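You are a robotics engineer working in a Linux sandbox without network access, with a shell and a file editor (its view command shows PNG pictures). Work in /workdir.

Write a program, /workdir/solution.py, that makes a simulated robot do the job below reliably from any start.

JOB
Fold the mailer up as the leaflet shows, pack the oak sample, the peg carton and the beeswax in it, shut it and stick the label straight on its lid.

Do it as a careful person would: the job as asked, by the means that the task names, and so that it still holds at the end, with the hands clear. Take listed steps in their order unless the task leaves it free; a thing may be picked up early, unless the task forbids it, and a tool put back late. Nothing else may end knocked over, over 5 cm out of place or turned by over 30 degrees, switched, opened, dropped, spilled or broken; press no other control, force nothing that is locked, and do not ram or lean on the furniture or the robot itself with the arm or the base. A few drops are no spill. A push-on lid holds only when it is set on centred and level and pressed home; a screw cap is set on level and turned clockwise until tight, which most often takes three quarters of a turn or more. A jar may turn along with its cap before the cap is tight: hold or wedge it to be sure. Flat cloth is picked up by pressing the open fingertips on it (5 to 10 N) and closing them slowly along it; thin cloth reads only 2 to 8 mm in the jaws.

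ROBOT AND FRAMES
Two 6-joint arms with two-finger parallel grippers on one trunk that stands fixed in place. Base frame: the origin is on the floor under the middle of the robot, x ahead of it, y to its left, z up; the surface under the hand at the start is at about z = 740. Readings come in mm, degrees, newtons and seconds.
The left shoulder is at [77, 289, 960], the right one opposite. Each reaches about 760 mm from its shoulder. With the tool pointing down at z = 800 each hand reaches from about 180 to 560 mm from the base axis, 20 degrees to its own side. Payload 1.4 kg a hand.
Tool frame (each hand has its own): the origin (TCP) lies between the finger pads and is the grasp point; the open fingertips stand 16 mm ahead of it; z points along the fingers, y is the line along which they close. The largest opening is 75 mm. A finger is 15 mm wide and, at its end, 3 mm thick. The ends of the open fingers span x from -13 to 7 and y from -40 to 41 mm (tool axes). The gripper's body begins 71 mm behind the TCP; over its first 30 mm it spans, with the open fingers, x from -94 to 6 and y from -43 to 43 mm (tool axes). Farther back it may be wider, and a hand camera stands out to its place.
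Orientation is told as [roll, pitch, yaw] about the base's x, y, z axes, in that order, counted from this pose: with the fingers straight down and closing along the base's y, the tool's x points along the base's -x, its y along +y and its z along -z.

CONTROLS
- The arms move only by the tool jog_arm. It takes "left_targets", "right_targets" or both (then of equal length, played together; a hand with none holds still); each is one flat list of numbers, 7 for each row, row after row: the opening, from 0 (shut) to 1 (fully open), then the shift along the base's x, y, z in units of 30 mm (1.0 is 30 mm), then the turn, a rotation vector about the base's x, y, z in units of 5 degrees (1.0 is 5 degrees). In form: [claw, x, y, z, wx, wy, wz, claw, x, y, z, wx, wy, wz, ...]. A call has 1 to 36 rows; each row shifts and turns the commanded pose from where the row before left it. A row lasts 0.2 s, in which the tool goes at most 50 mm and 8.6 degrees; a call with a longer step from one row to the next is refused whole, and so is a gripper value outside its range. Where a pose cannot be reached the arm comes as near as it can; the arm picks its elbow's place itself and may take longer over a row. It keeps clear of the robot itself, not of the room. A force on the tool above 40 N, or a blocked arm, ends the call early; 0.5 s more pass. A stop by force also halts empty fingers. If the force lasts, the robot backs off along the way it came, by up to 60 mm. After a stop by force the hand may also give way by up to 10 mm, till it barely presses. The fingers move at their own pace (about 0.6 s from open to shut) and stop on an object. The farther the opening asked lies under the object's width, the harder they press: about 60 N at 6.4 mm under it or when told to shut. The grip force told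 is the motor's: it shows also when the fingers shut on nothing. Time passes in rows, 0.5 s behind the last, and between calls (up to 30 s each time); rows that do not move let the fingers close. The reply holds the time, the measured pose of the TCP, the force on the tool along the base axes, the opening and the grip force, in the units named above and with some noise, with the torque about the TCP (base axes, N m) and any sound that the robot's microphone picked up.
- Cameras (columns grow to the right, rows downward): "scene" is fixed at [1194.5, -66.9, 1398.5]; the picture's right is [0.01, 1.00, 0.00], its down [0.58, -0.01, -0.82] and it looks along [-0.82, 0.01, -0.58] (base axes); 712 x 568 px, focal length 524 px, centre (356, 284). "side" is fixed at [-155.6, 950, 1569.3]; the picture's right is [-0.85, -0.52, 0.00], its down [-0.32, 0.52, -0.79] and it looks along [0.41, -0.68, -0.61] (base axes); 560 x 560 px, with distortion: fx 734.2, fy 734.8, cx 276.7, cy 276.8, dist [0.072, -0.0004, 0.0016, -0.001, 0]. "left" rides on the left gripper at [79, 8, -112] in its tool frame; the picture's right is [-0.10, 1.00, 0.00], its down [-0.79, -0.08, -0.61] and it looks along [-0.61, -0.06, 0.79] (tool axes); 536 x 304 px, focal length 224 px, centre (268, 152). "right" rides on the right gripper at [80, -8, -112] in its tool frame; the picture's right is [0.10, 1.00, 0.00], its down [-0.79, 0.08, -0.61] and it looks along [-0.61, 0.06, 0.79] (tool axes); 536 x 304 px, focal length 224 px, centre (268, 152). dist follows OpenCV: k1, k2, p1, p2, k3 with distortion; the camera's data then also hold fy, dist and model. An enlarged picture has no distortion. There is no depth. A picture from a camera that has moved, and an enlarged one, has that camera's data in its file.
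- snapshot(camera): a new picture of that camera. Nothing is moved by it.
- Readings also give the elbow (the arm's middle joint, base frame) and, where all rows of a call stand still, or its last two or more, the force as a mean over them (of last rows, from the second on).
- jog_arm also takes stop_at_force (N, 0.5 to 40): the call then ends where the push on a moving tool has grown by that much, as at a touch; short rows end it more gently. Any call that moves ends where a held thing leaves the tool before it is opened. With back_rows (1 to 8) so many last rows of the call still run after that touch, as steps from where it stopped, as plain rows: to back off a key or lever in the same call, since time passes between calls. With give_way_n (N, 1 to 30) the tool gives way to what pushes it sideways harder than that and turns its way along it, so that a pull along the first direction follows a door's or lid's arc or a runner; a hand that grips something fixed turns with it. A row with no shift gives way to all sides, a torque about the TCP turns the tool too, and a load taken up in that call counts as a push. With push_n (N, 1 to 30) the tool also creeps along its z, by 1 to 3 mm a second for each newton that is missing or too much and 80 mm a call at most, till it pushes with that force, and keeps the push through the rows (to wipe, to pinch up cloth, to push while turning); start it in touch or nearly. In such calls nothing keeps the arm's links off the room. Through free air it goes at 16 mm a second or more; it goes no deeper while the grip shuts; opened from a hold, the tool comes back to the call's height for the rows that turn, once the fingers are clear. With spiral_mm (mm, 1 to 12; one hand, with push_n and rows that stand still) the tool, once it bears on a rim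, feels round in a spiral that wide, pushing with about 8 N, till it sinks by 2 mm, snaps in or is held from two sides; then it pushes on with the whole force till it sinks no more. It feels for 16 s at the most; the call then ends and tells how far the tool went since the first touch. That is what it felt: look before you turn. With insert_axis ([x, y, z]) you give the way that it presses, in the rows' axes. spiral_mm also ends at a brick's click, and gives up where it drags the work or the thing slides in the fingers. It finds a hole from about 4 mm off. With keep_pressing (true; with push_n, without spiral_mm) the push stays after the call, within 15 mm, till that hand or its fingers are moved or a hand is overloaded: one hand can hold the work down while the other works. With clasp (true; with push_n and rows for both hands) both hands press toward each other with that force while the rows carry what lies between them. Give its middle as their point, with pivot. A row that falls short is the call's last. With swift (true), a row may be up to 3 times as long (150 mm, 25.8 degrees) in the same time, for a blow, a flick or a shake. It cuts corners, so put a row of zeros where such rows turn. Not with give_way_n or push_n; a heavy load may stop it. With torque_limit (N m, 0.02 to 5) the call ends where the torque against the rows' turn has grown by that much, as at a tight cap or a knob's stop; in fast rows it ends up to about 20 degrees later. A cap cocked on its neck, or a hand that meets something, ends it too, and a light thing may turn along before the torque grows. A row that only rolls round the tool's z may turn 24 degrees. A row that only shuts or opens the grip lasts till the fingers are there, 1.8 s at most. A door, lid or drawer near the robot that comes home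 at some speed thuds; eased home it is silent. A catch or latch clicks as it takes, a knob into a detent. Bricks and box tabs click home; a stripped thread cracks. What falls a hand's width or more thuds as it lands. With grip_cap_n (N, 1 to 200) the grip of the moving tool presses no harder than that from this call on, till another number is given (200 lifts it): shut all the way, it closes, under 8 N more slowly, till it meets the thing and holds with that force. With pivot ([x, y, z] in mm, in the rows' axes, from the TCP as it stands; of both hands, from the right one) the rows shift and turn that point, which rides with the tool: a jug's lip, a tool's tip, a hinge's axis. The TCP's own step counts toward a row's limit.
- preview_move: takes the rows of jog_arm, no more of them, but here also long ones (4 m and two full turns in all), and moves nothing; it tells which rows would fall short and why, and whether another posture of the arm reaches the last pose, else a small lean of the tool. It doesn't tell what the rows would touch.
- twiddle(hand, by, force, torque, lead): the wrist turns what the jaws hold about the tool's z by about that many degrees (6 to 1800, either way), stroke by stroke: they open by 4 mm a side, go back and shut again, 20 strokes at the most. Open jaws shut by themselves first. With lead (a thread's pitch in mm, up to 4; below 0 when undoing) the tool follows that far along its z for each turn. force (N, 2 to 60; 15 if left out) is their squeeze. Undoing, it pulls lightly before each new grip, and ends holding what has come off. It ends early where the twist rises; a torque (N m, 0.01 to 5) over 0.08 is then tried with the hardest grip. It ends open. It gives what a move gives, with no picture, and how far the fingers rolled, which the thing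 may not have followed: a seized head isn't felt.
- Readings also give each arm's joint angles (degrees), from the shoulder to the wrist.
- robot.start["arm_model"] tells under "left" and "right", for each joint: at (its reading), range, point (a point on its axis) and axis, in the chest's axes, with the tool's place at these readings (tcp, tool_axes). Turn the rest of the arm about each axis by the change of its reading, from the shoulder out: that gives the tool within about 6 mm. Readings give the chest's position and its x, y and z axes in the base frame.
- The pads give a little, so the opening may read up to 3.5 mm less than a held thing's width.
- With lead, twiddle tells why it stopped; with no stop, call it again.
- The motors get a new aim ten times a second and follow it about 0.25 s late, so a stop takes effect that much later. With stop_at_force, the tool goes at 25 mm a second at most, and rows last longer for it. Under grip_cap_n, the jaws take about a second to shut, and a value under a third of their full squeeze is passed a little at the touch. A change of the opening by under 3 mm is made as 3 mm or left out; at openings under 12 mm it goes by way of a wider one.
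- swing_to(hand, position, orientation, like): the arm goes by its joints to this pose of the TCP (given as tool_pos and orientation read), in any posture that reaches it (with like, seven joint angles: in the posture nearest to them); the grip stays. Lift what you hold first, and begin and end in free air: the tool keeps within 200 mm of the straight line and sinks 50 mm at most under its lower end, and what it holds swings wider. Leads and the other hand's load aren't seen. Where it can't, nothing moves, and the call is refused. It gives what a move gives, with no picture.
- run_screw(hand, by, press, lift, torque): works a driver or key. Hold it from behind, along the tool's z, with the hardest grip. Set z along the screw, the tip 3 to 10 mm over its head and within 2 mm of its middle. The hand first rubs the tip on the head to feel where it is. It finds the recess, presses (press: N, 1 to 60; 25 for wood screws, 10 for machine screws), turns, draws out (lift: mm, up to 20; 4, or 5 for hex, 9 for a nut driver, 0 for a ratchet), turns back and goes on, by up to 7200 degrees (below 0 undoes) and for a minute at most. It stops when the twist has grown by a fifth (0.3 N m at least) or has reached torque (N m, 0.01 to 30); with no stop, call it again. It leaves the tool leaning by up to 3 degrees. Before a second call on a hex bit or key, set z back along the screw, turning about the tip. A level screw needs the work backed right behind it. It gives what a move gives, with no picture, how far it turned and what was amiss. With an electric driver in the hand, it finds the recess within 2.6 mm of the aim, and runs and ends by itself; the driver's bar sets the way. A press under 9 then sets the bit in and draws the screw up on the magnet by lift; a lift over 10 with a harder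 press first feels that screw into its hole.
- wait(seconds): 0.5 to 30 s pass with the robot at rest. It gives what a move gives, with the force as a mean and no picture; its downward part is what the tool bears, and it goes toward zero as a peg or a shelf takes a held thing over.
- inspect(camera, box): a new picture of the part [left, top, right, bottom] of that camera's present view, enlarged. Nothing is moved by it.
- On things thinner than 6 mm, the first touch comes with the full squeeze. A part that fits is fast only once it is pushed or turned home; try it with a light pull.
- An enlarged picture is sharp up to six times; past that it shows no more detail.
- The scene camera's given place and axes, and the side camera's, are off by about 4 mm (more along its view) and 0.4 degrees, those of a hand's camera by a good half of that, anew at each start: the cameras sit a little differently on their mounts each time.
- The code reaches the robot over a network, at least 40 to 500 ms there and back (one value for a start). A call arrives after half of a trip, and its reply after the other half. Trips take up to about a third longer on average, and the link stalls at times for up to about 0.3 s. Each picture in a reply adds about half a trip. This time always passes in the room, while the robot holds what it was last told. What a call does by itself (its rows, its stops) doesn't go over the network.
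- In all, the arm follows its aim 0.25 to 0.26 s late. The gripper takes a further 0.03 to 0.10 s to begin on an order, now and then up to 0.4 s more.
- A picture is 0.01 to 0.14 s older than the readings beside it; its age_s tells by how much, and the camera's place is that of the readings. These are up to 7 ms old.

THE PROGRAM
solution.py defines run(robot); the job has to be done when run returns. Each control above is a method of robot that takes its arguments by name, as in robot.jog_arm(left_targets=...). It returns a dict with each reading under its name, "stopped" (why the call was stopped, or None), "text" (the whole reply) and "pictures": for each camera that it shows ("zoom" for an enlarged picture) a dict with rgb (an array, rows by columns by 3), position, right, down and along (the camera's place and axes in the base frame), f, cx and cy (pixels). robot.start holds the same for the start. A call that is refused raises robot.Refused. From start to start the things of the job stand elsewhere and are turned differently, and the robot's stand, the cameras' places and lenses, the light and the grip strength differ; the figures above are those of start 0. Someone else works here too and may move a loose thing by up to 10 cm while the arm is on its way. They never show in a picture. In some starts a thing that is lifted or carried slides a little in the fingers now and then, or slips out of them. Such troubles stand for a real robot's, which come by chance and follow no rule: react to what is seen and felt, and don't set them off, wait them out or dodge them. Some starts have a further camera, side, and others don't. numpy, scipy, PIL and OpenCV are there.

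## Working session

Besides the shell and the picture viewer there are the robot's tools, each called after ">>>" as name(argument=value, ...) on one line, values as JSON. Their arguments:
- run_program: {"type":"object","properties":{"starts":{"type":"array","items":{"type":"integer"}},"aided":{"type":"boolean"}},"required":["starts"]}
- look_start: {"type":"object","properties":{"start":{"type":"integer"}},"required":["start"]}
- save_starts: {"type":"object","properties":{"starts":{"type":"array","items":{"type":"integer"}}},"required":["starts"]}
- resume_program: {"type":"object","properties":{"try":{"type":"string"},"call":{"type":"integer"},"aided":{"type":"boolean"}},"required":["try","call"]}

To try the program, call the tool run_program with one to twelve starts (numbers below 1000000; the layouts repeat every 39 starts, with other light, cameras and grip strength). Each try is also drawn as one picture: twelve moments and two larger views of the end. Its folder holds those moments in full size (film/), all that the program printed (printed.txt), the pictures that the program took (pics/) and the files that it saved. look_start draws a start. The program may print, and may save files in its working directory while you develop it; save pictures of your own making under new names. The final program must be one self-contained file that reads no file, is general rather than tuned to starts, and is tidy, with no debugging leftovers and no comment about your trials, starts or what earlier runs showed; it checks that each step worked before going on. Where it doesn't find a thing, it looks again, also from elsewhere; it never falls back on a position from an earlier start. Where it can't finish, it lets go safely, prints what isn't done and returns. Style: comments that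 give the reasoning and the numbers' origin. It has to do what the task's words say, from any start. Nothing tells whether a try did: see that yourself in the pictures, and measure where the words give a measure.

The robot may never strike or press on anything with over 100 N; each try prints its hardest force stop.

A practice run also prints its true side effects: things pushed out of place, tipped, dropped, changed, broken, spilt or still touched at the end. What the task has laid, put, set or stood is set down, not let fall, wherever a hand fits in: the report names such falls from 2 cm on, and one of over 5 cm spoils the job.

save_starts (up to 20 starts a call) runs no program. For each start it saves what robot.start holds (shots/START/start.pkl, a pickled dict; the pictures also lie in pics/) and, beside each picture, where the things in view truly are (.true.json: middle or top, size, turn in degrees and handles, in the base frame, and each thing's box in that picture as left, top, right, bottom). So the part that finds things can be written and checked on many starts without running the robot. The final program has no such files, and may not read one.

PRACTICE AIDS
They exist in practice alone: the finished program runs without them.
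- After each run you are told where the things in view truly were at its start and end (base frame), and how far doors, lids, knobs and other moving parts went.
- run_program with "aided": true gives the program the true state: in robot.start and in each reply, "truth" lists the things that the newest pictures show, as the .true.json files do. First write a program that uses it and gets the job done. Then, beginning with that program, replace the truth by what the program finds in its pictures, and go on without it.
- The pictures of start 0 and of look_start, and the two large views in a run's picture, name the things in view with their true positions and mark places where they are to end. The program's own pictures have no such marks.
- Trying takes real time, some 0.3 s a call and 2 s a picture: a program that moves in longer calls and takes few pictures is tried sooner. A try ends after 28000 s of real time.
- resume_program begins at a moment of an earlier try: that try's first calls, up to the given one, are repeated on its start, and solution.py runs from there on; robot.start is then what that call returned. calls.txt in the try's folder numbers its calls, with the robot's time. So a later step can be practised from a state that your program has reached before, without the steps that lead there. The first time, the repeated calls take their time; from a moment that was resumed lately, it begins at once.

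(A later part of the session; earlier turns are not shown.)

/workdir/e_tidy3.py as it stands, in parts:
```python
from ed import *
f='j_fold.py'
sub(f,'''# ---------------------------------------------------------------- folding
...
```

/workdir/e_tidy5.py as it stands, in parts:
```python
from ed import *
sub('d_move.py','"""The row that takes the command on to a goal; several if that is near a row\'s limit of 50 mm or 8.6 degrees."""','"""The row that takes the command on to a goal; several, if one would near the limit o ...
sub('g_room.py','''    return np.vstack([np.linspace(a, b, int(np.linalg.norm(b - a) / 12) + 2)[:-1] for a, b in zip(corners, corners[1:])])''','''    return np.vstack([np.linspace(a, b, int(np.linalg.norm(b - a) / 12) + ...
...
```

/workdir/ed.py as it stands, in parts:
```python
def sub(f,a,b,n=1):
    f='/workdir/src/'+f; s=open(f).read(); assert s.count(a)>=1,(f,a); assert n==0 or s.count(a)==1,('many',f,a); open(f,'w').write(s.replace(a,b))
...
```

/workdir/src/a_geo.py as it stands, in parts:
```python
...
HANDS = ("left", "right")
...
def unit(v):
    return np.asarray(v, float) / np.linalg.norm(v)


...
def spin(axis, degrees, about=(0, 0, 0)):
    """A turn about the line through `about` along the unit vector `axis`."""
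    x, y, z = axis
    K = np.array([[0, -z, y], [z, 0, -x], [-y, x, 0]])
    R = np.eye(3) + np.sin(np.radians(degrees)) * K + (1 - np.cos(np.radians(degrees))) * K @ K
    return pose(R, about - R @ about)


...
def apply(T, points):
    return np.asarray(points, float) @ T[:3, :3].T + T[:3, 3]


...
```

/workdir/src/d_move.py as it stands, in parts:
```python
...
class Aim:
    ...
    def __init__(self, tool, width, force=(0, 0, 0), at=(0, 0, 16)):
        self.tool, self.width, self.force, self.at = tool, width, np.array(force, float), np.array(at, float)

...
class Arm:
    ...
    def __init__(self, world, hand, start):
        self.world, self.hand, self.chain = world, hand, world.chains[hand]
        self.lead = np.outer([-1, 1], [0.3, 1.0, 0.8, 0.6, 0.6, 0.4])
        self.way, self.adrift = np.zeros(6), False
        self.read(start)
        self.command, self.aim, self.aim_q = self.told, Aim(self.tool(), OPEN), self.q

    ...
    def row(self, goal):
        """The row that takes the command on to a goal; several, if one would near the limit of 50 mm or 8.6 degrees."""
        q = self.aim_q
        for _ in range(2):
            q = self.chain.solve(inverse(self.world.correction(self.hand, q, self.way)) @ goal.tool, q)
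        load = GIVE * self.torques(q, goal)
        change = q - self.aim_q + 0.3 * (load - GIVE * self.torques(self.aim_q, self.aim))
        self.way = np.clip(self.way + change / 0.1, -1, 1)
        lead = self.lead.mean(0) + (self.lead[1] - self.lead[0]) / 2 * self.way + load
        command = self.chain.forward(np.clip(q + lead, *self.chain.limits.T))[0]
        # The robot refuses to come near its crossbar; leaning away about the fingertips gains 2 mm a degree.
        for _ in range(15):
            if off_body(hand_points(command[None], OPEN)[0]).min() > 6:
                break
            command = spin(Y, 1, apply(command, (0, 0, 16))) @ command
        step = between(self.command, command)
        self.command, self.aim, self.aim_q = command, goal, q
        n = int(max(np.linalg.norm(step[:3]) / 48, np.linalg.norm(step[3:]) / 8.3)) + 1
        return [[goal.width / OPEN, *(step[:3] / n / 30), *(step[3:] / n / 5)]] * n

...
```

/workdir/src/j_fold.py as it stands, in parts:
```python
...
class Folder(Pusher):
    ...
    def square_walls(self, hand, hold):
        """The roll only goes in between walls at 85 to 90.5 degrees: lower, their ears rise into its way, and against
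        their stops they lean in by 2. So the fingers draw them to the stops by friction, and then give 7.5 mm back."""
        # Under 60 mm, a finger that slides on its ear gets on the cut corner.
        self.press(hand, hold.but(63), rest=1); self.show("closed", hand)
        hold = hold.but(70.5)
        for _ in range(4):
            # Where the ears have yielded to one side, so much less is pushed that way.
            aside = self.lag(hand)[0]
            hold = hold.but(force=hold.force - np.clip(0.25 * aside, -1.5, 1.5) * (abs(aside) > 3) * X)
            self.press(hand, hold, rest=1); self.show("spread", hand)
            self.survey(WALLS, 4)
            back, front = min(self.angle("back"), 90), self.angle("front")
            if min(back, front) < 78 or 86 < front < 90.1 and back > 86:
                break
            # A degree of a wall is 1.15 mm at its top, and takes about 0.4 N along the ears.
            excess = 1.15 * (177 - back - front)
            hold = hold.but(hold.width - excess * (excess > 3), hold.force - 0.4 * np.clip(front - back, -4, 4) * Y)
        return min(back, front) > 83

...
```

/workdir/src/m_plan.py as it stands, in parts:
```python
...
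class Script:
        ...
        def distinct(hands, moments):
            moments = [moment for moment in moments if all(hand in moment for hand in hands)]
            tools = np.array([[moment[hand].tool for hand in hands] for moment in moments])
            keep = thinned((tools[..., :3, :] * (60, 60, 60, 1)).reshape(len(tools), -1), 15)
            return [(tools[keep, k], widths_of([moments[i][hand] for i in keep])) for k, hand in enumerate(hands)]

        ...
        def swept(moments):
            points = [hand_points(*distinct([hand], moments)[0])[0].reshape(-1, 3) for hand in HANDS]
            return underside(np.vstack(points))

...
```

```bash
cd /workdir; cat src/m_plan.py src/n_job.py src/x_run.py; cat src/y_dev.py
```

```text
# ---------------------------------------------------------------- choosing where to fold

# The middle of both arms' reach, with the lid away from the robot.
MIDDLE_LIE = np.array([390.0, 0, -90])


class Rehearsal(Shutter):
    """Goes through the moves without the robot, with the mailer at the origin, and notes where hands and card get
    to. All goes well here: hands are where they should be, and tabs click at once."""

    def __init__(self, rig):
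        self.world = World(rig.robot.start)
        self.arms = {hand: Arm(self.world, hand, rig.robot.start) for hand in HANDS}
        for hand, arm in self.arms.items():
            arm.aim = self.placed(hand, [PARKED])[0]
        self.moments, self.card, self.aside = [], [], set()
        self.clicks, self.curled, self.offsets = 0, {}, dict.fromkeys(HANDS, 0)

    def play(self, paths, *_, **options):
        self.aside -= set(paths)
        for k in range(max(map(len, paths.values()))):
            now = {hand: arm.aim for hand, arm in self.arms.items() if hand not in self.aside}
            ends = {**now, **{hand: path[min(k, len(path) - 1)] for hand, path in paths.items()}}
            changes = [between(now[hand].tool, ends[hand].tool) / (30, 30, 30, 15, 15, 15) for hand in paths]
            count = int(np.abs(changes).max()) + 1
            self.moments += [{hand: now[hand].toward(ends[hand], (i + 1) / count) for hand in now}
                             for i in range(count)]
            for hand in paths:
                self.arms[hand].aim = ends[hand]
        self.card.append(card_points(self.world.frames()))
        self.clicks += 2

    def go(self, speed=None, within=None, **paths):
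        self.play(paths)

    def insist(self, hand, path, *_, **options):
        self.play({hand: path})

    def route(self, hand, goal, height):
        return [raised_to(self.arms[hand].aim.but(force=NOTHING), TABLE + height), goal]

    def stand_by(self, *hands):
        self.park(*hands)
        self.aside |= set(hands)

    def lag(self, hand):
        return NOTHING

    def survey(self, *_, **options):
        pass

    def require(self, holds, complaint):
        pass

    def show(self, *_):
        pass


class Script:
    """The room that a rehearsal needs, wherever the mailer lies: each hand's poses, the 40 moments at which the arms
    are nearest to each other, and the lowest points that hands and card sweep."""

    def __init__(self, rehearsal):
        def distinct(hands, moments):
            moments = [moment for moment in moments if all(hand in moment for hand in hands)]
            tools = np.array([[moment[hand].tool for hand in hands] for moment in moments])
            keep = thinned((tools[..., :3, :] * (60, 60, 60, 1)).reshape(len(tools), -1), 15)
            return [(tools[keep, k], widths_of([moments[i][hand] for i in keep])) for k, hand in enumerate(hands)]

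        def underside(points):
            points = points[np.argsort(points[:, 2])]
            return points[thinned(points[:, :2], 10)]

        def swept(moments):
            points = [hand_points(*distinct([hand], moments)[0])[0].reshape(-1, 3) for hand in HANDS]
            return underside(np.vstack(points))

        self.poses = {hand: distinct([hand], rehearsal.moments)[0] for hand in HANDS}
        pairs = distinct(HANDS, rehearsal.moments)
        lie = shift(*MIDDLE_LIE[:2]) @ spin(Z, MIDDLE_LIE[2])
        nearest = np.argsort(arms_apart(*[(lie @ tools, widths) for tools, widths in pairs]))[:40]
        self.pairs = [(tools[nearest], widths[nearest]) for tools, widths in pairs]
        self.hands = swept(rehearsal.moments)
        # The robot checks the commanded pose, which lies some 1.5 mm farther for each newton.
        self.commanded = swept([{hand: one.moved(shift(*1.5 * one.force)).but(OPEN) for hand, one in moment.items()}
                                for moment in rehearsal.moments])
        self.card = underside(np.vstack(rehearsal.card))

    def margins(self, world, room, x, y, yaw):
        lie = shift(x, y) @ spin(Z, yaw)
        hands, card = apply(lie, self.hands), apply(lie, self.card)
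        tips = hands[hands[:, 2] < TABLE + 5]
        return np.r_[room.clearance(hands, room.feeder()).min() / 14, room.clearance(card, room.feeder()).min() / 12,
                     off_body(apply(lie, self.commanded)).min() / 16, -room.off_table(flat(tips)).max(initial=-99) / 12,
                     arms_apart(*[(lie @ tools, widths) for tools, widths in self.pairs]).min() / 25,
                     np.ravel([arm_margins(world, room, hand, lie @ self.poses[hand][0]).min(1) for hand in HANDS])]


def rehearse(rig):
    """A script for each of the three parts of the folding."""
    rehearsal, scripts = Rehearsal(rig), {}
    parts = {"ears": rehearsal.ear_steps(), "box": rehearsal.box_steps(), "lid": rehearsal.lid_steps()}
    for part, moves in parts.items():
        rehearsal.moments, rehearsal.card = [], []
        for step in moves:
            step.action()
        scripts[part] = Script(rehearsal)
    return scripts


# ---------------------------------------------------------------- the job

def area(points):
    """The part of the table's grid that points cover."""
    covered = np.zeros(TABLE_GRID.shape, np.uint8)
    covered[cells(flat(points))] = 1
    return cv2.morphologyEx(covered, cv2.MORPH_CLOSE, np.ones((8, 8))) > 0


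class Packer(Labeller):
    """The job itself. The arms' reach is tight, so the mailer is brought to where a rehearsal finds most room."""

    def cost(self, parts, lie):
        return sum(shortfall(self.scripts[part].margins(self.world, self.room, *lie)).sum() for part in parts)

    def best_lie(self, *parts):
        """Where the mailer has to lie for these parts of the job, and how short of room the arms still are there."""
        def cost(lie):
            return self.cost(parts, lie) + 1e-6 * np.sum(((lie - MIDDLE_LIE) * (3, 1, 4)) ** 2)

        tried = sorted((np.array([x, y, yaw]) for x in (340, 370, 400) for y in range(-150, 151, 50)
                        for yaw in (-125, -110, -95, -80)), key=cost)
        found = min((minimize(cost, lie, method="Nelder-Mead", options=dict(
            initial_simplex=lie + np.r_[[NOTHING], np.diag([15, 25, 6])], xatol=1, fatol=0.02, maxfev=60))
            for lie in tried[:3]), key=lambda result: result.fun)
        return found.x, found.fun

    def choose_lies(self):
        """Ears and box share one lie, unless two give clearly more room: each move of the mailer is a risk, too."""
        both, cost = self.best_lie("ears", "box")
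        self.lies = {"ears": both, "box": both, "lid": self.best_lie("lid")[0]}
        if cost > 0.6:
            (ears, first), (box, second) = self.best_lie("ears"), self.best_lie("box")
            if first + second < cost - 0.3:
                self.lies.update(ears=ears, box=box)
        self.say('lies', self.lies, cost)

    def busy_area(self):
        """Where the blank will be pushed along, and where card and hands will come down to the goods' height."""
        way = self.lie() + np.linspace(0.3, 1, 8)[:, None] * self.short_of(self.lies["ears"])
        parts = [apply(lying(lie), EDGE_POINT) for lie in way]
        for part, lie in self.lies.items():
            script = self.scripts[part]
            points = apply(shift(*lie[:2]) @ spin(Z, lie[2]), np.vstack([script.hands, script.card]))
            parts.append(points[points[:, 2] < TABLE + 32])
        # Beside the box, the hand needs room to take a good.
        parts.append(solid(grid(flat(self.lies["lid"]) + 45, 155, 175, 10), 0).reshape(-1, 3))
        return Plan(area(np.vstack(parts)))

    def clear_table(self):
        """Sets aside the goods that lie within 22 mm of that area, which is about what the mailer's lie may be off."""
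        busy = self.busy_area()

        def room_of(good):
            return busy.distance[good.beyond(TABLE_GRID, good.place, good.yaw) < 0].min()

        for good in sorted(self.room.goods, key=room_of):
            if room_of(good) < 22:
                self.carry(good, *self.depots(good, busy), 25)

    def settle(self, part):
        """Brings the mailer to where this part of the job can be done, unless it lies well enough. A push is good to
        about 8 mm, and each further one makes it less choosy. Once a panel stands, the mailer is dragged by that."""
        goal = self.lies[part]
        for tries in range(18):
            off, cost = np.linalg.norm(self.short_of(goal) * LIE_SCALE), self.cost([part], self.lie())
            if off < 8 + tries or off < 40 and cost < (1.25 + tries / 20) * self.cost([part], goal) + 0.2:
                return self.park(*HANDS)
            (self.drag if max(self.world.angles().values()) > 80 else self.push_blank)(goal)
        raise Hindered("the mailer could not be brought within reach")

    def packed(self, good):
        """Whether a good's middle is within the walls by about its half width."""
        return np.all(np.abs(apply(inverse(self.world.floor()), solid(good.place, TABLE))[:2]) < (65, 38))

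    def pile(self, good):
        """How high the box's floor and the other goods in it reach."""
        return CARD + sum(other.size[2] for other in self.room.goods if other is not good and self.packed(other))

    def find_again(self, good):
        """Looks for a good that has left the jaws, first in the box if that stands. In the box's shade the oak's hue
        is lost, but the first good is all that is not blue there."""
        if self.locked("left"):
            base = self.pile(good)
            looks = good.looks if base > CARD else looks_unlike_card
            inside = Thing(good.name, good.size, good.corner, looks, 0.42, base)
            inside.place = flat(self.lie())
            self.travel("left", self.placed("left", [aim((25, 0, 105 + base), 0, (14, 0), OPEN)])[0], 105)
            if self.spot(inside, self.toned([self.view("left")]), 50) and self.packed(inside):
                good.place, good.yaw, good.base = inside.place, inside.yaw, base
                return
        good.base = 0
        self.search_for(good)

    def pack(self, good):
        """The fingers only fit in the middle of the box, so the goods are stacked there."""
        self.park(*HANDS)
        self.survey()
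        floor = self.world.floor()
        # At 97 mm the good clears the wall by 25; it comes from the side because the lid stands behind.
        self.carry(good, [floor @ shift(z=self.pile(good)) @ spin(Z, 180)], [0], 97, -210 * floor[:3, 0])
        self.find_again(good)

    def recover(self, ranges):
        """Sets down what is carried, lets go of all, draws the hands back and looks at everything afresh."""
        good = self.carrying
        self.withdraw()
        for cameras in (HANDS, HANDS + tuple(self.fixed)):
            with suppress(Hindered):
                self.survey(() if "lid" in ranges else ranges, 12, cameras)
                break
        else:
            if self.angle("back") < 20:
                self.stand_by(*HANDS)
                self.find_blank([self.view(name) for name in HANDS + tuple(self.fixed)])
        if good:
            self.find_again(good)
        if "lid" in ranges:
            # The upright lid is out of the parked cameras' sight.
            with suppress(Hindered):
                self.go(**{hand: self.placed(hand, [BESIDE]) for hand in HANDS})
                self.survey(ranges, 3, HANDS + ("scene",))
            self.park(*HANDS)

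    def withdraw(self):
        """Lowers a carried good till it touches, opens both hands and takes them clear."""
        good, self.carrying = self.carrying, None
        for arm in self.arms.values():
            arm.restart()
        if good and self.arms["left"].width > good.size[1] - 6:
            held = self.arms["left"].aim
            with suppress(Hindered):
                self.push(50, 2, stop_at_force=12, left=[held.moved(shift(z=TABLE + 4 - apply(held.tool, held.at)[2]))])
            self.arms["left"].restart()
        for hand, arm in self.arms.items():
            loose = arm.aim.but(min(max(arm.width + 8, 30), OPEN))
            with suppress(Hindered):
                self.push(rest=3, grip_cap_n=200, **{hand: [loose]})
                if loose.tool[2, 3] < TABLE + 90 or loose.tool[2, 2] > -0.8:
                    self.go(speed=90, **{hand: [loose.drawn_back(60)]})
        within_reach = np.abs(self.short_of(MIDDLE_LIE) / (80, 200, 40)).max() < 1
        for hand, arm in self.arms.items():
            with suppress(Hindered, self.robot.Refused):
                (self.park if within_reach else self.stand_by)(hand)
                if arm.adrift:
                    self.anchor(hand)

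    def attempt(self, what, action, done=None, ranges=(), tries=4):
        """Tries a step till it has gone through and, where there is a test for that, is done."""
        for _ in range(tries):
            try:
                action()
                return self.require(done is None or done(), "it does not show as done")
            except (Hindered, self.robot.Refused) as trouble:
                print(f"Trying to {what}: {trouble}"); self.say('TROUBLE', what, trouble)
            self.recover(ranges)
            if done and done():
                return
        raise Hindered(f"could not {what}")

    def fold(self, part, step):
        def action():
            # Dragging needs the front wall, which a half shut lid hides.
            if not any(map(self.holds, HANDS)) and self.angle("lid") < 25:
                self.settle(part)
            step.action()

        self.attempt(step.what, action, step.done, step.ranges)

    def pack_surely(self, index):
        good = self.room.goods[index]
        self.attempt(f"pack the {good.name}", partial(self.pack, good), partial(self.packed, good))

    def prepare(self):
        self.explore()
        self.choose_lies()

    def stick_label(self):
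        self.attempt("take the label", self.take_label)
        # Off the feeder the label has only one try; what of it has got on the lid is still pressed down.
        with suppress(Hindered):
            self.attempt("lay the label", self.lay_label, tries=1)
        self.attempt("press the label on", self.wipe_label)
        self.check_label()

    def agenda(self):
        """What is to be done, in order."""
        self.scripts = rehearse(self)
        return [("look round", self.prepare),
                ("make room", partial(self.attempt, "make room", self.clear_table)),
                *((step.what, partial(self.fold, "ears", step)) for step in self.ear_steps()),
                *((step.what, partial(self.fold, "box", step)) for step in self.box_steps()),
                ("bring the box", partial(self.attempt, "bring the box", partial(self.settle, "lid"))),
                *((f"pack the {good.name}", partial(self.pack_surely, k)) for k, good in enumerate(the_goods())),
                *((step.what, partial(self.fold, "lid", step)) for step in self.lid_steps()),
                ("stick the label", self.stick_label)]


def run(robot):
    packer = Packer(robot)
    agenda = packer.agenda()
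    for k, (_, step) in enumerate(agenda):
        try:
            step()
        # Whatever has gone wrong, the hands must not be left gripping or pressing.
        except Exception as trouble:
            print(f"Stopped: {trouble}. Not done: {'; '.join(what for what, _ in agenda[k:])}.")
            packer.withdraw()
            return
    print("The mailer is folded, packed, shut and labelled.")


import resource, pickle, os, copy, time, traceback, glob, re
np.set_printoptions(precision=1, suppress=True, linewidth=200)
FAKE = os.environ.get('V'); NUMBER = int(FAKE or re.findall(r'start(\d+)', os.getcwd())[-1])
class Stub:
    def __init__(s, robot, start): s.robot, s.start = robot, start
    def __getattr__(s, k): return getattr(s.robot, k)
def freeze(o):
    if isinstance(o, (Room, Plan, Thing)): return ('#', type(o).__name__, freeze(o.__dict__))
    if callable(o): return ('#', 'fn', o.__name__)
    return {k: freeze(v) for k, v in o.items()} if isinstance(o, dict) else [freeze(v) for v in o] if isinstance(o, list) else o
def thaw(o):
    if isinstance(o, tuple) and o[:1] == ('#',):
        if o[1] == 'fn': return globals()[o[2]]
        r = object.__new__(globals()[o[1]]); r.__dict__.update(thaw(o[2])); return r
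    return {k: thaw(v) for k, v in o.items()} if isinstance(o, dict) else [thaw(v) for v in o] if isinstance(o, list) else o
TOP = globals().get('Packer', Folder)
class Dev(TOP):
    def __init__(s, robot):
        s.n = 0; s.tr = {}; s.fits = []; s.out = open('log.txt', 'a'); s.clock = 0; s.done = None; s.fresh = []; c = None; now = robot.start
        if now['clock'] > 1:
            f = min(glob.glob(f'/workdir/ckpt/{NUMBER}_*.pkl'), key=lambda f: (round(abs(float(f[:-4].split('_')[-1]) - now['clock']), 1), -os.path.getmtime(f)))
            c = pickle.load(open(f, 'rb')); robot = Stub(robot, c.get('start') or pickle.load(open(f'/workdir/ckpt/start{NUMBER}.pkl', 'rb'))); s.say('resumed', f, now['clock'])
        s.upd(robot.start); s.cams = {k: View(v) for k, v in robot.start['pictures'].items() if k not in HANDS}
        super().__init__(robot)
        if c:
            s.__dict__.update(thaw(c['dev'])); s.world.__dict__.update(c['world'])
            for h, a in s.arms.items():
                a.__dict__.update(c[h]); a.aim = Aim(**c[h + 'aim']); a.read(now)
        fit = s.world.fit
        def logged(views, *a, **o):
            w = s.world; g = fit(views, *a, **o)
            if s.done: s.say(f'   look {s.n} {g[0]}/{g[1]}', w.x[w.at['mailer']], ' '.join(f'{s.short(k)}={a:.0f}' for k, a in w.angles().items() if abs(a) > 1.5), '|', s.state())
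            return g
        s.world.fit = logged
    def reckon(s, views, ranges, slid):
        vs = []
        for v in views:
            v = copy.copy(v); v.rgb = v.rgb.clip(0, 255).astype(np.uint8); v.tones = None; vs.append(v.__dict__)
        w = s.world; rec = dict(n=s.n, views=vs, x0=w.x.copy(), P0=w.P.copy(), seen=dict(w.last_seen_at), ranges=ranges, slid=slid, mounts=w.mounts, truth={k: s.tr[k] for k in s.fresh}, old=dict(s.tr))
        try: super().reckon(views, ranges, slid)
        finally: s.dump(dict(rec, x=w.x.copy()))
    def checkpoint(s, name):
        s.done = name
        if FAKE: return
        s.call('wait', seconds=0.5)
        f = f'/workdir/ckpt/start{NUMBER}.pkl'
        if not os.path.exists(f): pickle.dump(s.robot.start, open(f, 'wb'))
        c = dict( dev=freeze({k: v for k, v in s.__dict__.items() if k in ('n', 'tr', 'done') + KEEP}), world={k: v for k, v in s.world.__dict__.items() if k not in ('chains', 'fit')})
        for h, a in s.arms.items(): c[h] = {k: v for k, v in a.__dict__.items() if k not in ('world', 'chain', 'aim')}; c[h + 'aim'] = a.aim.__dict__
        pickle.dump(c, open(f'/workdir/ckpt/{NUMBER}_{name.replace(" ", "-")}_{s.clock}.pkl', 'wb')); s.say(f'== {name} done at call {s.n} t={s.clock:.0f}')
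    def upd(s, r):
        for t in r.get('truth', []): s.tr[t['name']] = t
        if 'truth' in r: s.fresh = [t['name'] for t in r['truth']]
        s.clock = r.get('clock', s.clock)
        if 'left_grip_force' in r: s.last = r
    def call(s, tool, **a):
        r = super().call(tool, **a); s.n += 1; s.upd(r)
        if tool in ('jog_arm', 'swing_to', 'wait'):
            extra = [l for l in r['text'].split('\n') if not any(l.startswith(k) for k in ('clock', 'left_', 'right_', 'chest', 'left joints allow', 'right joints allow', 'stops so far'))]
            extra += [(k, v) for k, v in r.items() if k not in s.robot.start and k != 'truth' and not k.startswith(HANDS)]
            if extra: s.say('  ', s.n, extra)
        return r
    def say(s, *a): print(*a, file=s.out, flush=True)
    def short(s, k): return ''.join(w[0] for w in k.split()) if ' ' in k else k[:2]
    def now(s, k, default=0): return s.tr.get('mailer ' + k, {}).get('now', default)
    def zoom(s, name, P, half):
        v = s.cams[name]; p = v.project(P); h = half * v.f[0] / v.depth(P)
        return s.call('inspect', camera=name, box=[int(p[0] - h), int(p[1] - h), int(p[0] + h), int(p[1] + h)])
    def peek(s, half=200):
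        for n in s.cams: s.zoom(n, s.world.floor()[:3, 3] + (0, 0, 50), half)
    def state(s):
        m = s.tr.get('mailer')
        return ("M=%.0f,%.0f,%.0f,%.0f,%.0f " % (*m['centre'], m['yaw'], m['tilt']) if 'mailer' in s.fresh else '') + ' '.join(s.short(n[7:]) + f"={s.tr[n]['now']:.0f}" for n in s.fresh if abs(s.tr[n].get('now', 0)) >= 1.5)
    def show(s, tag, *hs):
        B = inverse(s.world.floor()); out = f"{s.n} t={s.clock:.0f} {tag}:"
        for h in hs:
            a = s.arms[h]; p = apply(B @ a.tool(), a.aim.at)
            out += f" {h[0]} {np.round(p).astype(int)} err{np.round(p - apply(B @ a.aim.tool, a.aim.at)).astype(int)} w{a.width:.1f} g{s.last[h + '_grip_force']:.0f} F{np.round(B[:3, :3] @ a.force).astype(int)}"
        s.say(out, s.state())
    def seen(s, th, score, place, yaw):
        t = s.tr.get(th.name); e = ''
        if t: e = 'err %.1f %.1f %.1f z=%.0f tilt=%.0f%s' % ((place - flat(t['centre'])).real, (place - flat(t['centre'])).imag, 0 if th.corner else (yaw - t['yaw'] + 90) % 180 - 90, t['centre'][2], t['tilt'], '' if th.name in s.fresh else ' old')
        s.say(f'   seen {s.n} {th.name} {score:.2f} {place:.0f} {yaw:.0f}', e)
    def dump(s, fit):
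        with open('fits.pkl', 'ab') as f: pickle.dump(fit, f)
    def save(s):
        pickle.dump(dict(start={k: v for k, v in s.robot.start.items() if k != 'pictures'}), open('log.pkl', 'wb'))
KEEP = ('room', 'lies', 'clicks', 'curled')
def run(robot):
    t0 = time.time(); d = Dev(robot); todo = stages(d); names = [n for n, _ in todo]
    try:
        for name, step in todo[names.index(d.done) + 1 if d.done else 0:]:
            step(); d.checkpoint(name)
    except Exception as e: d.say('FAILED', name, traceback.format_exc() if not isinstance(e, Hindered) else e)
    d.say('END', d.n, d.clock, 'cpu', round(time.process_time()), 'wall', round(time.time() - t0), 'MB', resource.getrusage(0).ru_maxrss // 1000)
    d.save()
```

```bash
cd /workdir; cat src/e_work.py; grep -n "def off_body" -A22 src/*.py; cat t85.py
```

```text
# ---------------------------------------------------------------- moving about the mailer

def hinge(crease, angle):
    """The turn about a crease of the flat blank."""
    _, at, axis, _ = PANELS[crease]
    return spin(axis, angle, at)


def steps(first, last, size=14):
    """Even steps from first to last, none longer than `size`."""
    return np.linspace(first, last, int(abs(last - first) / size) + 2)


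def blend(x, knots, *rows):
    """Each row's value at x, of values told at the knots."""
    return [np.interp(x, knots, row) for row in rows]


def raised_to(hand, z):
    """An aim with its fingertips at least so high."""
    return hand.moved(shift(z=max(z - apply(hand.tool, hand.at)[2], 0)))


# A right fit finds 35 to 80 % of the edges (the arms hide the rest), a wrong one under 15 %.
FITS = 0.27
# Beside the mailer and 30 mm above its walls, with the camera leant so that it shows the whole box.
PARKED = aim((200, -10, 100), 0, (20, 0), OPEN)


class Worker(Rig):
    """Moves about the mailer. All are told in its frame, as for the right hand; the left mirrors them. Ways through
    the air keep 105 mm over the table, where they clear the upright walls and the 75 mm of the label feeder."""

    def require(self, holds, complaint):
        if not holds:
            raise Hindered(complaint)

    def placed(self, hand, aims):
        """The moves' aims in the base frame."""
        return [(a.mirrored() if hand == "left" else a).moved(self.world.floor()) for a in aims]

    def own(self, hand):
        """The hand's last aim, as the moves tell it."""
        last = self.arms[hand].aim.moved(inverse(self.world.floor()))
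        return last.mirrored() if hand == "left" else last

    def lag(self, hand):
        """How far the hand is from its last aim, as the moves tell it."""
        arm = self.arms[hand]
        lag = self.world.floor()[:3, :3].T @ (apply(arm.tool(), arm.aim.at) - apply(arm.aim.tool, arm.aim.at))
        return lag * (-SIDE[hand], 1, 1)

    def angle(self, crease):
        return self.world.angles()[crease]

    def panel(self, hand, name, changed=()):
        """A panel's frame as the hand's moves tell it, with some creases at other angles than now."""
        angles = {crease.replace(hand, "right") if hand in crease else crease.replace("right", "left"): angle
                  for crease, angle in self.world.angles().items()}
        return panel_frames(np.eye(4), {**angles, **dict(changed)})[name]

    def move(self, hand, *aims, **options):
        self.go(**options, **{hand: self.placed(hand, aims)})

    def press(self, hand, *aims, speed=50, rest=0, **options):
        return self.play({hand: self.placed(hand, aims)}, speed, rest, **options)

    def insist(self, hand, path, lacking=NOTHING, speed=45):
        """Follows a path under a load that is only roughly known. What the hand lacks at the end is added to the
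        command, up to 15 mm, and returned."""
        arm = self.arms[hand]
        for _ in range(3):
            self.play({hand: [one.moved(shift(*lacking)) for one in path]}, speed, 1)
            path = path[-1:]
            miss = apply(path[0].tool, path[0].at) - apply(arm.tool(), path[0].at)
            if np.linalg.norm(miss) < 3:
                break
            lacking = np.clip(lacking + 0.8 * miss, -15, 15)
        return lacking

    def route(self, hand, goal, height):
        """A way with the fingertips at least so high. It is straight in the joints, which keeps them in range."""
        arm = self.arms[hand]
        ends = [raised_to(end, TABLE + height) for end in (arm.aim.but(force=NOTHING), goal)]
        first, last = postures(hand, poses_of(ends))[0]
        path = ends[:1]
        for share in np.linspace(0, 1, int(np.abs(last - first).max() / 25) + 2)[1:-1]:
            path.append(Aim(arm.chain.forward(first + (last - first) * share)[0], goal.width))
            tool = path[-1].tool
            tool[2, 3] = ends[0].toward(ends[1], share).tool[2, 3]
            while off_body(hand_points(tool[None], OPEN)[0]).min() < 20:
                tool[0, 3] += 8
        return path + [ends[1], goal]

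    def travel(self, hand, goal, height, **options):
        self.go(**{hand: self.route(hand, goal, height)}, **options)

    def park(self, *hands):
        """A turn of over 110 degrees has to follow the joints, lest the wrist take the wrong way round."""
        paths = {}
        for hand in hands:
            now, (goal,) = self.arms[hand].aim.but(force=NOTHING), self.placed(hand, [PARKED])
            change = between(now.tool, goal.tool)
            if np.linalg.norm(change[3:]) > 110:
                paths[hand] = self.route(hand, goal, 105)
            elif np.abs(change).max() > 4 or now.width < OPEN:
                paths[hand] = [raised_to(now, TABLE + 105), goal]
        if paths:
            self.go(**paths)
        for hand in hands:
            if self.arms[hand].adrift:
                self.anchor(hand)

    def survey(self, ranges=(), slid=3, cameras=HANDS):
        """Looks how the mailer lies. `ranges` tell between which angles the creases that were worked on may be,
        or, for several creases together, list their angles."""
        self.reckon([self.view(name) for name in cameras], dict(ranges), slid)

    def reckon(self, views, ranges, slid):
        """Fits the views. The mailer is first sought within `slid` mm of its last place, then ever farther: someone
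        may have moved it by 100 mm, or a hand by more. A large move is noted, but ends the step."""
        world, tries = self.world, []
        before = world.x.copy(), world.P.copy()
        creases = [([world.index(key)], steps(*span, 2.5)[:, None]) if isinstance(key, str) else
                   ([world.index(crease) for crease in key], span) for key, span in ranges.items()]
        for reach in sorted({slid, max(slid, 25), 60, 120, 220}):
            world.x, world.P = before[0].copy(), before[1].copy()
            for view in views:
                world.place(view)
            lies = [([index], world.x[index] + np.linspace(-span, span, 15 if reach < 40 else 29)[:, None])
                    for index, span in zip(world.at["mailer"], (reach, reach, min(reach / 2, 40))) if reach > 5]
            world.search(views, lies + creases)
            for index, _ in creases:
                world.reset(index, world.x[index], 4)
            world.loosen(min(reach, 20), min(reach, 20) / 3)
            good, sought = world.fit(views)
            tries.append((good / max(sought, 60), world.x, world.P))
            if tries[-1][0] > FITS:
                break
        share, x, P = max(tries, key=lambda tried: tried[0])
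        world.x, world.P = (x, P) if share > FITS / 2 else before
        self.require(share > FITS / 2, "the mailer does not look as it should")
        self.require(abs(flat((x - before[0])[world.at["mailer"]])) < slid + 30, "the mailer has been moved")

    def holds(self, hand):
        return self.arms[hand].aim.force.any()

    def hold(self, hand, spot, camera, lean, width=0, force=22):
        """Presses the mailer on the table with the fingertips, hard enough that it neither slides nor turns."""
        down = touch((*spot, CARD), -Z, camera, lean, width)
        self.move(hand, down.moved(shift(z=105)), down.moved(shift(z=6)))
        self.press(hand, down, down.but(force=-force * Z), speed=70)

    def let_go(self, hand):
        self.press(hand, self.own(hand).but(force=NOTHING), speed=100)
        self.park(hand)

    def pinch(self, hand, around, grip, thickness=CARD):
        """Comes down round upright card with 15 mm to spare on each side, and shuts the jaws with the force `grip`."""
        around = around.but(34, NOTHING)
        self.move(hand, around.moved(shift(0, -20, 70)), around, within=2)
        self.press(hand, around.but(0), rest=9, grip_cap_n=grip); self.show("pinched", hand)
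        self.check_pinch(hand, thickness)

    def check_pinch(self, hand, thickness=CARD):
        """On a single card the jaws read 2 to 3 mm, on nothing 0."""
        self.require(0.8 < self.arms[hand].width < thickness + 3, "the card is not in the jaws")

    def unpinch(self, hand):
        """Takes the force off first, lest the hand jump; then leaves along the card's plane and parks."""
        loose = self.own(hand).but(force=NOTHING)
        self.press(hand, loose, speed=100)
        self.press(hand, loose.but(30), rest=2, grip_cap_n=200)
        tip = apply(loose.tool, (0, 0, 16))
        away = max(np.degrees(np.arcsin(-loose.tool[1, 2])), 0)
        out = np.array([0, -30, 40]) - (0, -30, 40) @ loose.tool[:3, 1] * loose.tool[:3, 1]
        self.move(hand, loose.but(30).moved(shift(*out) @ spin(X, away, tip)))
        self.park(hand)
src/g_room.py:76:def off_body(points):
src/g_room.py-77-    """How far points are from the robot's crossbar and shoulders, as the pictures show these, less the 12 mm that
src/g_room.py-78-    the robot keeps the (open) hand off them."""
src/g_room.py-79-    shoulders = np.maximum(np.hypot(points[..., 0] - 60, np.abs(points[..., 1]) - 300) - 72, points[..., 2] - 1005)
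src/g_room.py-80-    return np.minimum(outside(points, np.eye(4), (-60, -430, 700), (162, 430, 853)), shoulders)
src/g_room.py-81-
src/g_room.py-82-
src/g_room.py-83-def arms_apart(left, right):
src/g_room.py-84-    """The least distance between the arms, each given as poses and widths."""
src/g_room.py-85-    parts = []
src/g_room.py-86-    for hand, (tools, widths) in zip(HANDS, (left, right)):
src/g_room.py-87-        points = hand_points(tools, widths)[0][:, ::4]
src/g_room.py-88-        parts.append(np.hstack([points, postures(hand, tools)[1]]))
src/g_room.py-89-    radii = np.r_[np.full(points.shape[1], 5), ARM_RADII]
src/g_room.py-90-    return np.array([(cdist(*pair) - radii[:, None] - radii).min() for pair in zip(*parts)])
src/g_room.py-91-
src/g_room.py-92-
src/g_room.py-93-def cells(places):
src/g_room.py-94-    """The indices of places on the table's grid."""
src/g_room.py-95-    cell = (places - TABLE_GRID[0, 0]) / CELL + 0.5 + 0.5j
src/g_room.py-96-    return tuple(np.clip(part, 0, n - 1).astype(int) for part, n in zip((cell.real, cell.imag), TABLE_GRID.shape))
src/g_room.py-97-
src/g_room.py-98-
from dv import *
import t34
from multiprocessing import Pool
class R: pass
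def make(i):
    r=R(); r.start=start(i); p=object.__new__(Packer); p.robot=r; p.world=World(r.start); p.room=t34.rooms()[i]; p.say=lambda *a:None
    return p
def scripts(p):
    reh=Rehearsal(p); out={}
    for st in reh.ear_steps()+reh.box_steps():
        reh.moments,reh.card=[{h:a.aim for h,a in reh.arms.items()}],[card_points(reh.world.frames())]; st.action(); out[st.what]=Script(reh)
    return out
def one(i):
    p=make(i); p.scripts=rehearse(p); p.choose_lies(); S=scripts(p); p.scripts.update(S); names=list(S)
    now=[p.cost([n],p.lies['ears' if 'ear' in n.split() else 'box']) for n in names]
    t=time.time(); best=[p.best_lie(n) if c>0.5 else (None,c) for n,c in zip(names,now)]
    return i,p.lies,now,best,time.time()-t
if __name__=='__main__':
    for i,l,now,best,t in Pool(4).imap(one,range(39)):
        if max(now)>0.5:
            print(i,l['ears'].round(),l['box'].round(),'now',np.round(now,1),'own',np.round([b[1] for b in best],1),'%.0fs'%t)
            print('      ',[None if b[0] is None else b[0].round().astype(int).tolist() for b in best])
```

```bash
cd /workdir; cat ed.py; cat > e69.py <<'EOF'
from ed import *
sub('j_fold.py', "if min(back, front) < 78 or 86 < front < 90.1 and back > 86:", "if min(back, front) < 78 or 87.7 < front < 90.1 and back > 86:")
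sub('d_move.py', "            command = spin(Y, 1, apply(command, (0, 0, 16))) @ command\n",
 "            command = spin(unit(np.cross(X, command[:3, 2])), 1, apply(command, (0, 0, 16))) @ command\n")
sub('m_plan.py', "    def __init__(self, rehearsal):\n        def distinct(hands, moments):", "    def __init__(self, moments, card):\n        def distinct(hands, moments):")
sub('m_plan.py', "distinct([hand], rehearsal.moments)[0] for hand in HANDS}", "distinct([hand], moments)[0] for hand in HANDS}")
sub('m_plan.py', "distinct(HANDS, rehearsal.moments)", "distinct(HANDS, moments)")
sub('m_plan.py', "swept(rehearsal.moments)", "swept(moments)")
sub('m_plan.py', "for moment in rehearsal.moments])", "for moment in moments])")
sub('m_plan.py', "np.vstack(rehearsal.card)", "np.vstack(card)")
EOF
python3 e69.py; grep -n "def unit" -A4 src/a_geo.py; grep -n "def spin" -A6 src/a_geo.py; grep -n "def shortfall" -A6 src/*.py; cat src/i_push.py
```

```text
def sub(f,a,b,n=1):
    f='/workdir/src/'+f; s=open(f).read(); assert s.count(a)>=1,(f,a); assert n==0 or s.count(a)==1,('many',f,a); open(f,'w').write(s.replace(a,b))
def cut(f,a,b,new=''):
    """replaces from the start of a up to (not including) b"""
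    f='/workdir/src/'+f; s=open(f).read(); i=s.index(a); j=s.index(b,i+1) if b else len(s); open(f,'w').write(s[:i]+new+s[j:])
39:def unit(v):
40-    return np.asarray(v, float) / np.linalg.norm(v)
41-
42-
43-def pose(R, p):
53:def spin(axis, degrees, about=(0, 0, 0)):
54-    """A turn about the line through `about` along the unit vector `axis`."""
55-    x, y, z = axis
56-    K = np.array([[0, -z, y], [z, 0, -x], [-y, x, 0]])
57-    R = np.eye(3) + np.sin(np.radians(degrees)) * K + (1 - np.cos(np.radians(degrees))) * K @ K
58-    return pose(R, about - R @ about)
59-
src/h_carry.py:12:def shortfall(margins):
src/h_carry.py-13-    """The cost of a margin under 1. All plans are chosen by sums of these, with small terms to break ties."""
src/h_carry.py-14-    return np.maximum(1 - margins, 0) ** 2
src/h_carry.py-15-
src/h_carry.py-16-
src/h_carry.py-17-class Carrier(Finder):
src/h_carry.py-18-    """The goods stand on the left, so the left hand carries them."""


# ---------------------------------------------------------------- bringing the mailer within reach
# A lie is the mailer's x, y and yaw. In the plans for pushes, places and turns are complex numbers.

# Where the blank's friction acts and its radius of gyration, from the area of its panels.
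FRICTION_MIDDLE, FRICTION_RADIUS = 50j, 165.0
LIE_SCALE = np.array([1, 1, np.radians(FRICTION_RADIUS)])
# Edges of the right half that a fingertip can push on, with their inward normals.
PUSH_SITES = [(236, -1), (207 + 54j, -1j), (207 - 54j, 1j), (45 - 127.5j, 1j), (144 - 86j, -1),
              (144 + 86j, -1), (141 + 197j, -1), (131 + 117.5j, -0.47 - 0.88j), (77 + 268j, -1), (40 + 305j, -1j)]
PUSH_SITES += [(-np.conj(site), -np.conj(normal)) for site, normal in PUSH_SITES]
# The fingertip's friction on the edge allows a slant of 18 degrees.
PUSHES = np.array([(site, normal, normal * heading(slant), travel) for site, normal in PUSH_SITES
                   for slant in (-18, 0, 18) for travel in (10, 18, 28, 40, 54, 70, 88, 108)])
# The fingertips' middle comes down this far from an edge: 7 mm for their size, 12 for what both may be off.
RUN_UP = 19.0


def lying(lie):
    return shift(lie[0], lie[1], TABLE) @ spin(Z, lie[2])


def pushed(site, force, travel):
    """The blank's shift and turn, in its own frame, while a fingertip that sticks at `site` travels so far."""
    rate = (np.conj(site - FRICTION_MIDDLE) * force).imag / FRICTION_RADIUS ** 2 + 1e-9
    turn = np.exp(1j * rate * travel / np.abs(force + 1j * rate * (site - FRICTION_MIDDLE)))
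    return (force - 1j * rate * FRICTION_MIDDLE) * (turn - 1) / (1j * rate), turn


def apart(place, turn, lie):
    """About how far the blank's points are from where they would be in a lie."""
    return np.hypot(np.abs(place - flat(lie) + (turn - heading(lie[2])) * FRICTION_MIDDLE),
                    FRICTION_RADIUS * np.angle(turn / heading(lie[2])))


class Pusher(Carrier):
    def lie(self):
        return self.world.x[self.world.at["mailer"]]

    def short_of(self, goal):
        change = goal - self.lie()
        return np.r_[change[:2], (change[2] + 180) % 360 - 180]

    def clear_way(self, goal):
        """The lies on the shortest way to a goal, through a lattice of 12 mm and 3 degrees. A way counts the longer,
        the nearer than 14 mm the card comes to anything."""
        change = self.short_of(goal)
        axes = [np.arange(min(end, 0) // step - n, max(end, 0) // step + n + 1) * step
                for end, step, n in zip(change, (12, 12, 3), (8, 5, 6))]
        lies = self.lie() + np.r_[[NOTHING, change], np.stack(np.meshgrid(*axes), -1).reshape(-1, 3) + 0.01]
        card = card_points(panel_frames(shift(z=TABLE), self.world.angles()))[::4]
        points = solid(flat(lies)[:, None] + heading(lies[:, 2:]) * flat(card), card[:, 2])
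        clear = self.room.clearance(points, self.room.feeder() + self.room.boxes(self.room.goods)).min(1)
        toll = 1 + (np.maximum(14 - clear, 0) / 3) ** 2
        tree = KDTree(lies * LIE_SCALE)
        links = tree.sparse_distance_matrix(tree, 27, output_type="coo_matrix")
        links.data *= toll[links.row] + toll[links.col]
        following, way = dijkstra(links, indices=1, return_predecessors=True)[1], [0]
        while way[-1] != 1:
            way.append(following[way[-1]])
        self.say('way', np.round(clear[way]))
        return lies[way[1:]]

    def reach(self, hand, places):
        """By how many mm an upright hand's places on the table are within its reach (215 to 505 mm from the shoulder,
        by the arm's model), clear of the crossbar, and out of the other arm's way."""
        distance = np.abs(places - flat(self.arms[hand].chain.points[0]))
        return np.min([505 - distance, distance - 215, places.real - 232, SIDE[hand] * places.imag + 90], 0)

    def next_push(self, goal):
        """How near to the goal the best series of pushes in a beam search gets, and its first push. A push counts
        as 8 mm, which is about what its outcome is off."""
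        site, normal, force, travel = PUSHES.T
        # The hand is wider higher up, so it keeps farther from tall things.
        for_blank, for_hand = self.room.plan(8, 12), self.room.plan(32, 65)
        outline = flat(EDGE_POINT[EDGE_CUT][::7])
        place, turn = flat(self.lie()[None]), heading(self.lie()[2:])
        # What is too near already may stay so, but get no nearer.
        least = min(for_blank(place + turn * outline).min() - 1, 0)
        first, best = None, (np.inf, np.inf, None)
        for depth in range(7):
            p, r = place[:, None], turn[:, None]
            lies = [(p + r * step, r * spun) for step, spun in (pushed(site, force, travel.real * k) for k in (0.5, 1))]
            tips = np.array([p + r * (site - RUN_UP * normal)] + [p2 + r2 * (site - 7 * normal) for p2, r2 in lies])
            fine = (np.max([self.reach(hand, tips).min(0) for hand in HANDS], 0) > 0) & (for_hand(tips).min(0) > 0)
            parent, action = np.nonzero(fine & (np.abs(lies[1][0].real - 360) < 105))
            fine = np.min([for_blank(p2[parent, action, None] + r2[parent, action, None] * outline).min(1)
                           for p2, r2 in lies], 0) >= least
            parent, action = parent[fine], action[fine]
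            if len(parent) == 0:
                break
            place, turn = (part[parent, action] for part in lies[1])
            left = apart(place, turn, goal)
            # Of series that end alike, the one whose first push gains most is the least hurt by a surprise.
            first = np.c_[action, left] if first is None else first[parent]
            cost = np.maximum(left, 8) + 0.12 * first[:, 1] + 8 * depth
            order = np.argsort(cost)
            if cost[order[0]] < best[0]:
                best = cost[order[0]], left[order[0]], PUSHES[int(first[order[0], 0])]
            if left[order[0]] < 8:
                break
            ends = np.c_[place.real, place.imag, np.angle(turn) * FRICTION_RADIUS]
            kept = order[np.sort(thinned(ends[order], 14))[:120]]
            place, turn, first = place[kept], turn[kept], first[kept]
        return best[1:]

    def stroke_along(self, tips, z, lean, down, lie):
        """Draws the shut fingertips along places at the height z, pressing `down`, and looks how near to the expected
        lie the blank has got. Sliding it takes about 2.5 N."""
        hand = max(HANDS, key=lambda hand: self.reach(hand, tips).min())
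        # The camera points outward, as far as the wrist turns.
        camera = SIDE[hand] * max(90, SIDE[hand] * bearing(tips.mean() - flat(self.arms[hand].chain.points[0])) + 80)
        ways = np.gradient(tips) / np.abs(np.gradient(tips))
        path = [touch(solid(tip, z), -Z, camera, solid(lean, 0), 0, solid(2.5 * way, -down))
                for tip, way in zip(tips, ways)]
        start, end = path[0].but(force=NOTHING), path[-1].but(force=NOTHING).moved(shift(*solid(-6 * ways[-1], 4)))
        self.stand_by(OTHER[hand])
        self.travel(hand, start.moved(shift(z=5)), 95, within=2.5)
        self.push(50, 1, **{hand: [start.but(force=-(down + 1) * Z)]})
        self.push(60, 1, **{hand: path[1:]})
        self.go(**{hand: [end, end.moved(shift(z=110))]}); self.say(f'stroke {hand} {z} {tips[0]:.0f} -> {lie}')
        self.world.reset(self.world.at["mailer"], lie, (3, 3, 1))
        self.survey((), 12 + abs(tips[-1] - tips[0]) / 3, (hand, "scene"))

    def push_blank(self, goal):
        """Flat card offers no grip, so it is pushed by its cut edges, one push for each look."""
        left, push = self.next_push(goal)
        if left > 25 and self.lie()[0] > 375:
            return self.draw_nearer()
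        self.require(push is not None, "no edge of the blank can be pushed")
        (site, normal, force, travel), place, turn = push, flat(self.lie()), heading(self.lie()[2])
        step, spun = pushed(site, force, np.linspace(0, travel.real, 5))
        # The 4 degrees of lean keep the fingertip from riding up on the card.
        self.stroke_along(place + turn * np.r_[site - RUN_UP * normal, step + spun * (site - 7 * normal)], TABLE,
                          4 * turn * normal, 2, solid(place + turn * step[-1], bearing(turn * spun[-1])))

    def draw_nearer(self):
        """For a blank whose far edges are out of reach: fingertips pressed on it take it along, if only by jerks."""
        spots = flat(self.lie()) + heading(self.lie()[2]) * np.array([128, -128, 70, -70, 93j, -93j])
        tips = max((spot - np.linspace(0, 90, 4) for spot in spots),
                   key=lambda tips: max(self.reach(hand, tips).min() for hand in HANDS))
        self.stroke_along(tips, TABLE + CARD, -6, 5, self.lie() - (70, 0, 0))
```

```bash
cd /workdir; ls runs | tail -20; for r in runs/*; do for s in 3 42 81 120 159 27 66 105 144 0 39 78 117 156; do f=$(ls -d $r/*start$s 2>/dev/null); [ -n "$f" ] && [ -f $f/log.txt ] && echo "$f $(grep -c TROUBLE $f/log.txt) $(grep -E 'FAILED|END' $f/log.txt | cut -c1-70 | tr '\n' ' ')"; done; done | tail -24; cat S.sh
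```

```text
078_start145
078_start146
078_start147
078_start148
078_start149
078_start150
078_start151
078_start152
079_start153
079_start154
079_start155
079_start156
079_start157
079_start158
079_start159
079_start160
079_start161
079_start162
079_start163
079_start164
#!/bin/bash
# S.sh RUN: troubles and the end of each start
for d in /workdir/runs/$1_*; do echo -n "== $(basename $d | sed 's/.*start//'): "; grep "^==" $d/log.txt | tail -1 | sed 's/== //' | tr '\n' ' '; grep "^END" $d/log.txt
awk '{n=($1=="look"||$1=="seen")?$2:$1; if (n ~ /^[0-9]+$/) c=n+0; if ($0 ~ /TROUBLE|NOT DONE|FAILED|Error/ || ($0 ~ /^ +[0-9]+ \[/ && $0 !~ /heard: click/ && $0 !~ /^ +[0-9]+ \[\(.stops so far/)) print "   ", c, $0}' $d/log.txt | sed -E 's/ +/ /g' | cut -c1-${2:-150} | head -${3:-7}; done
```

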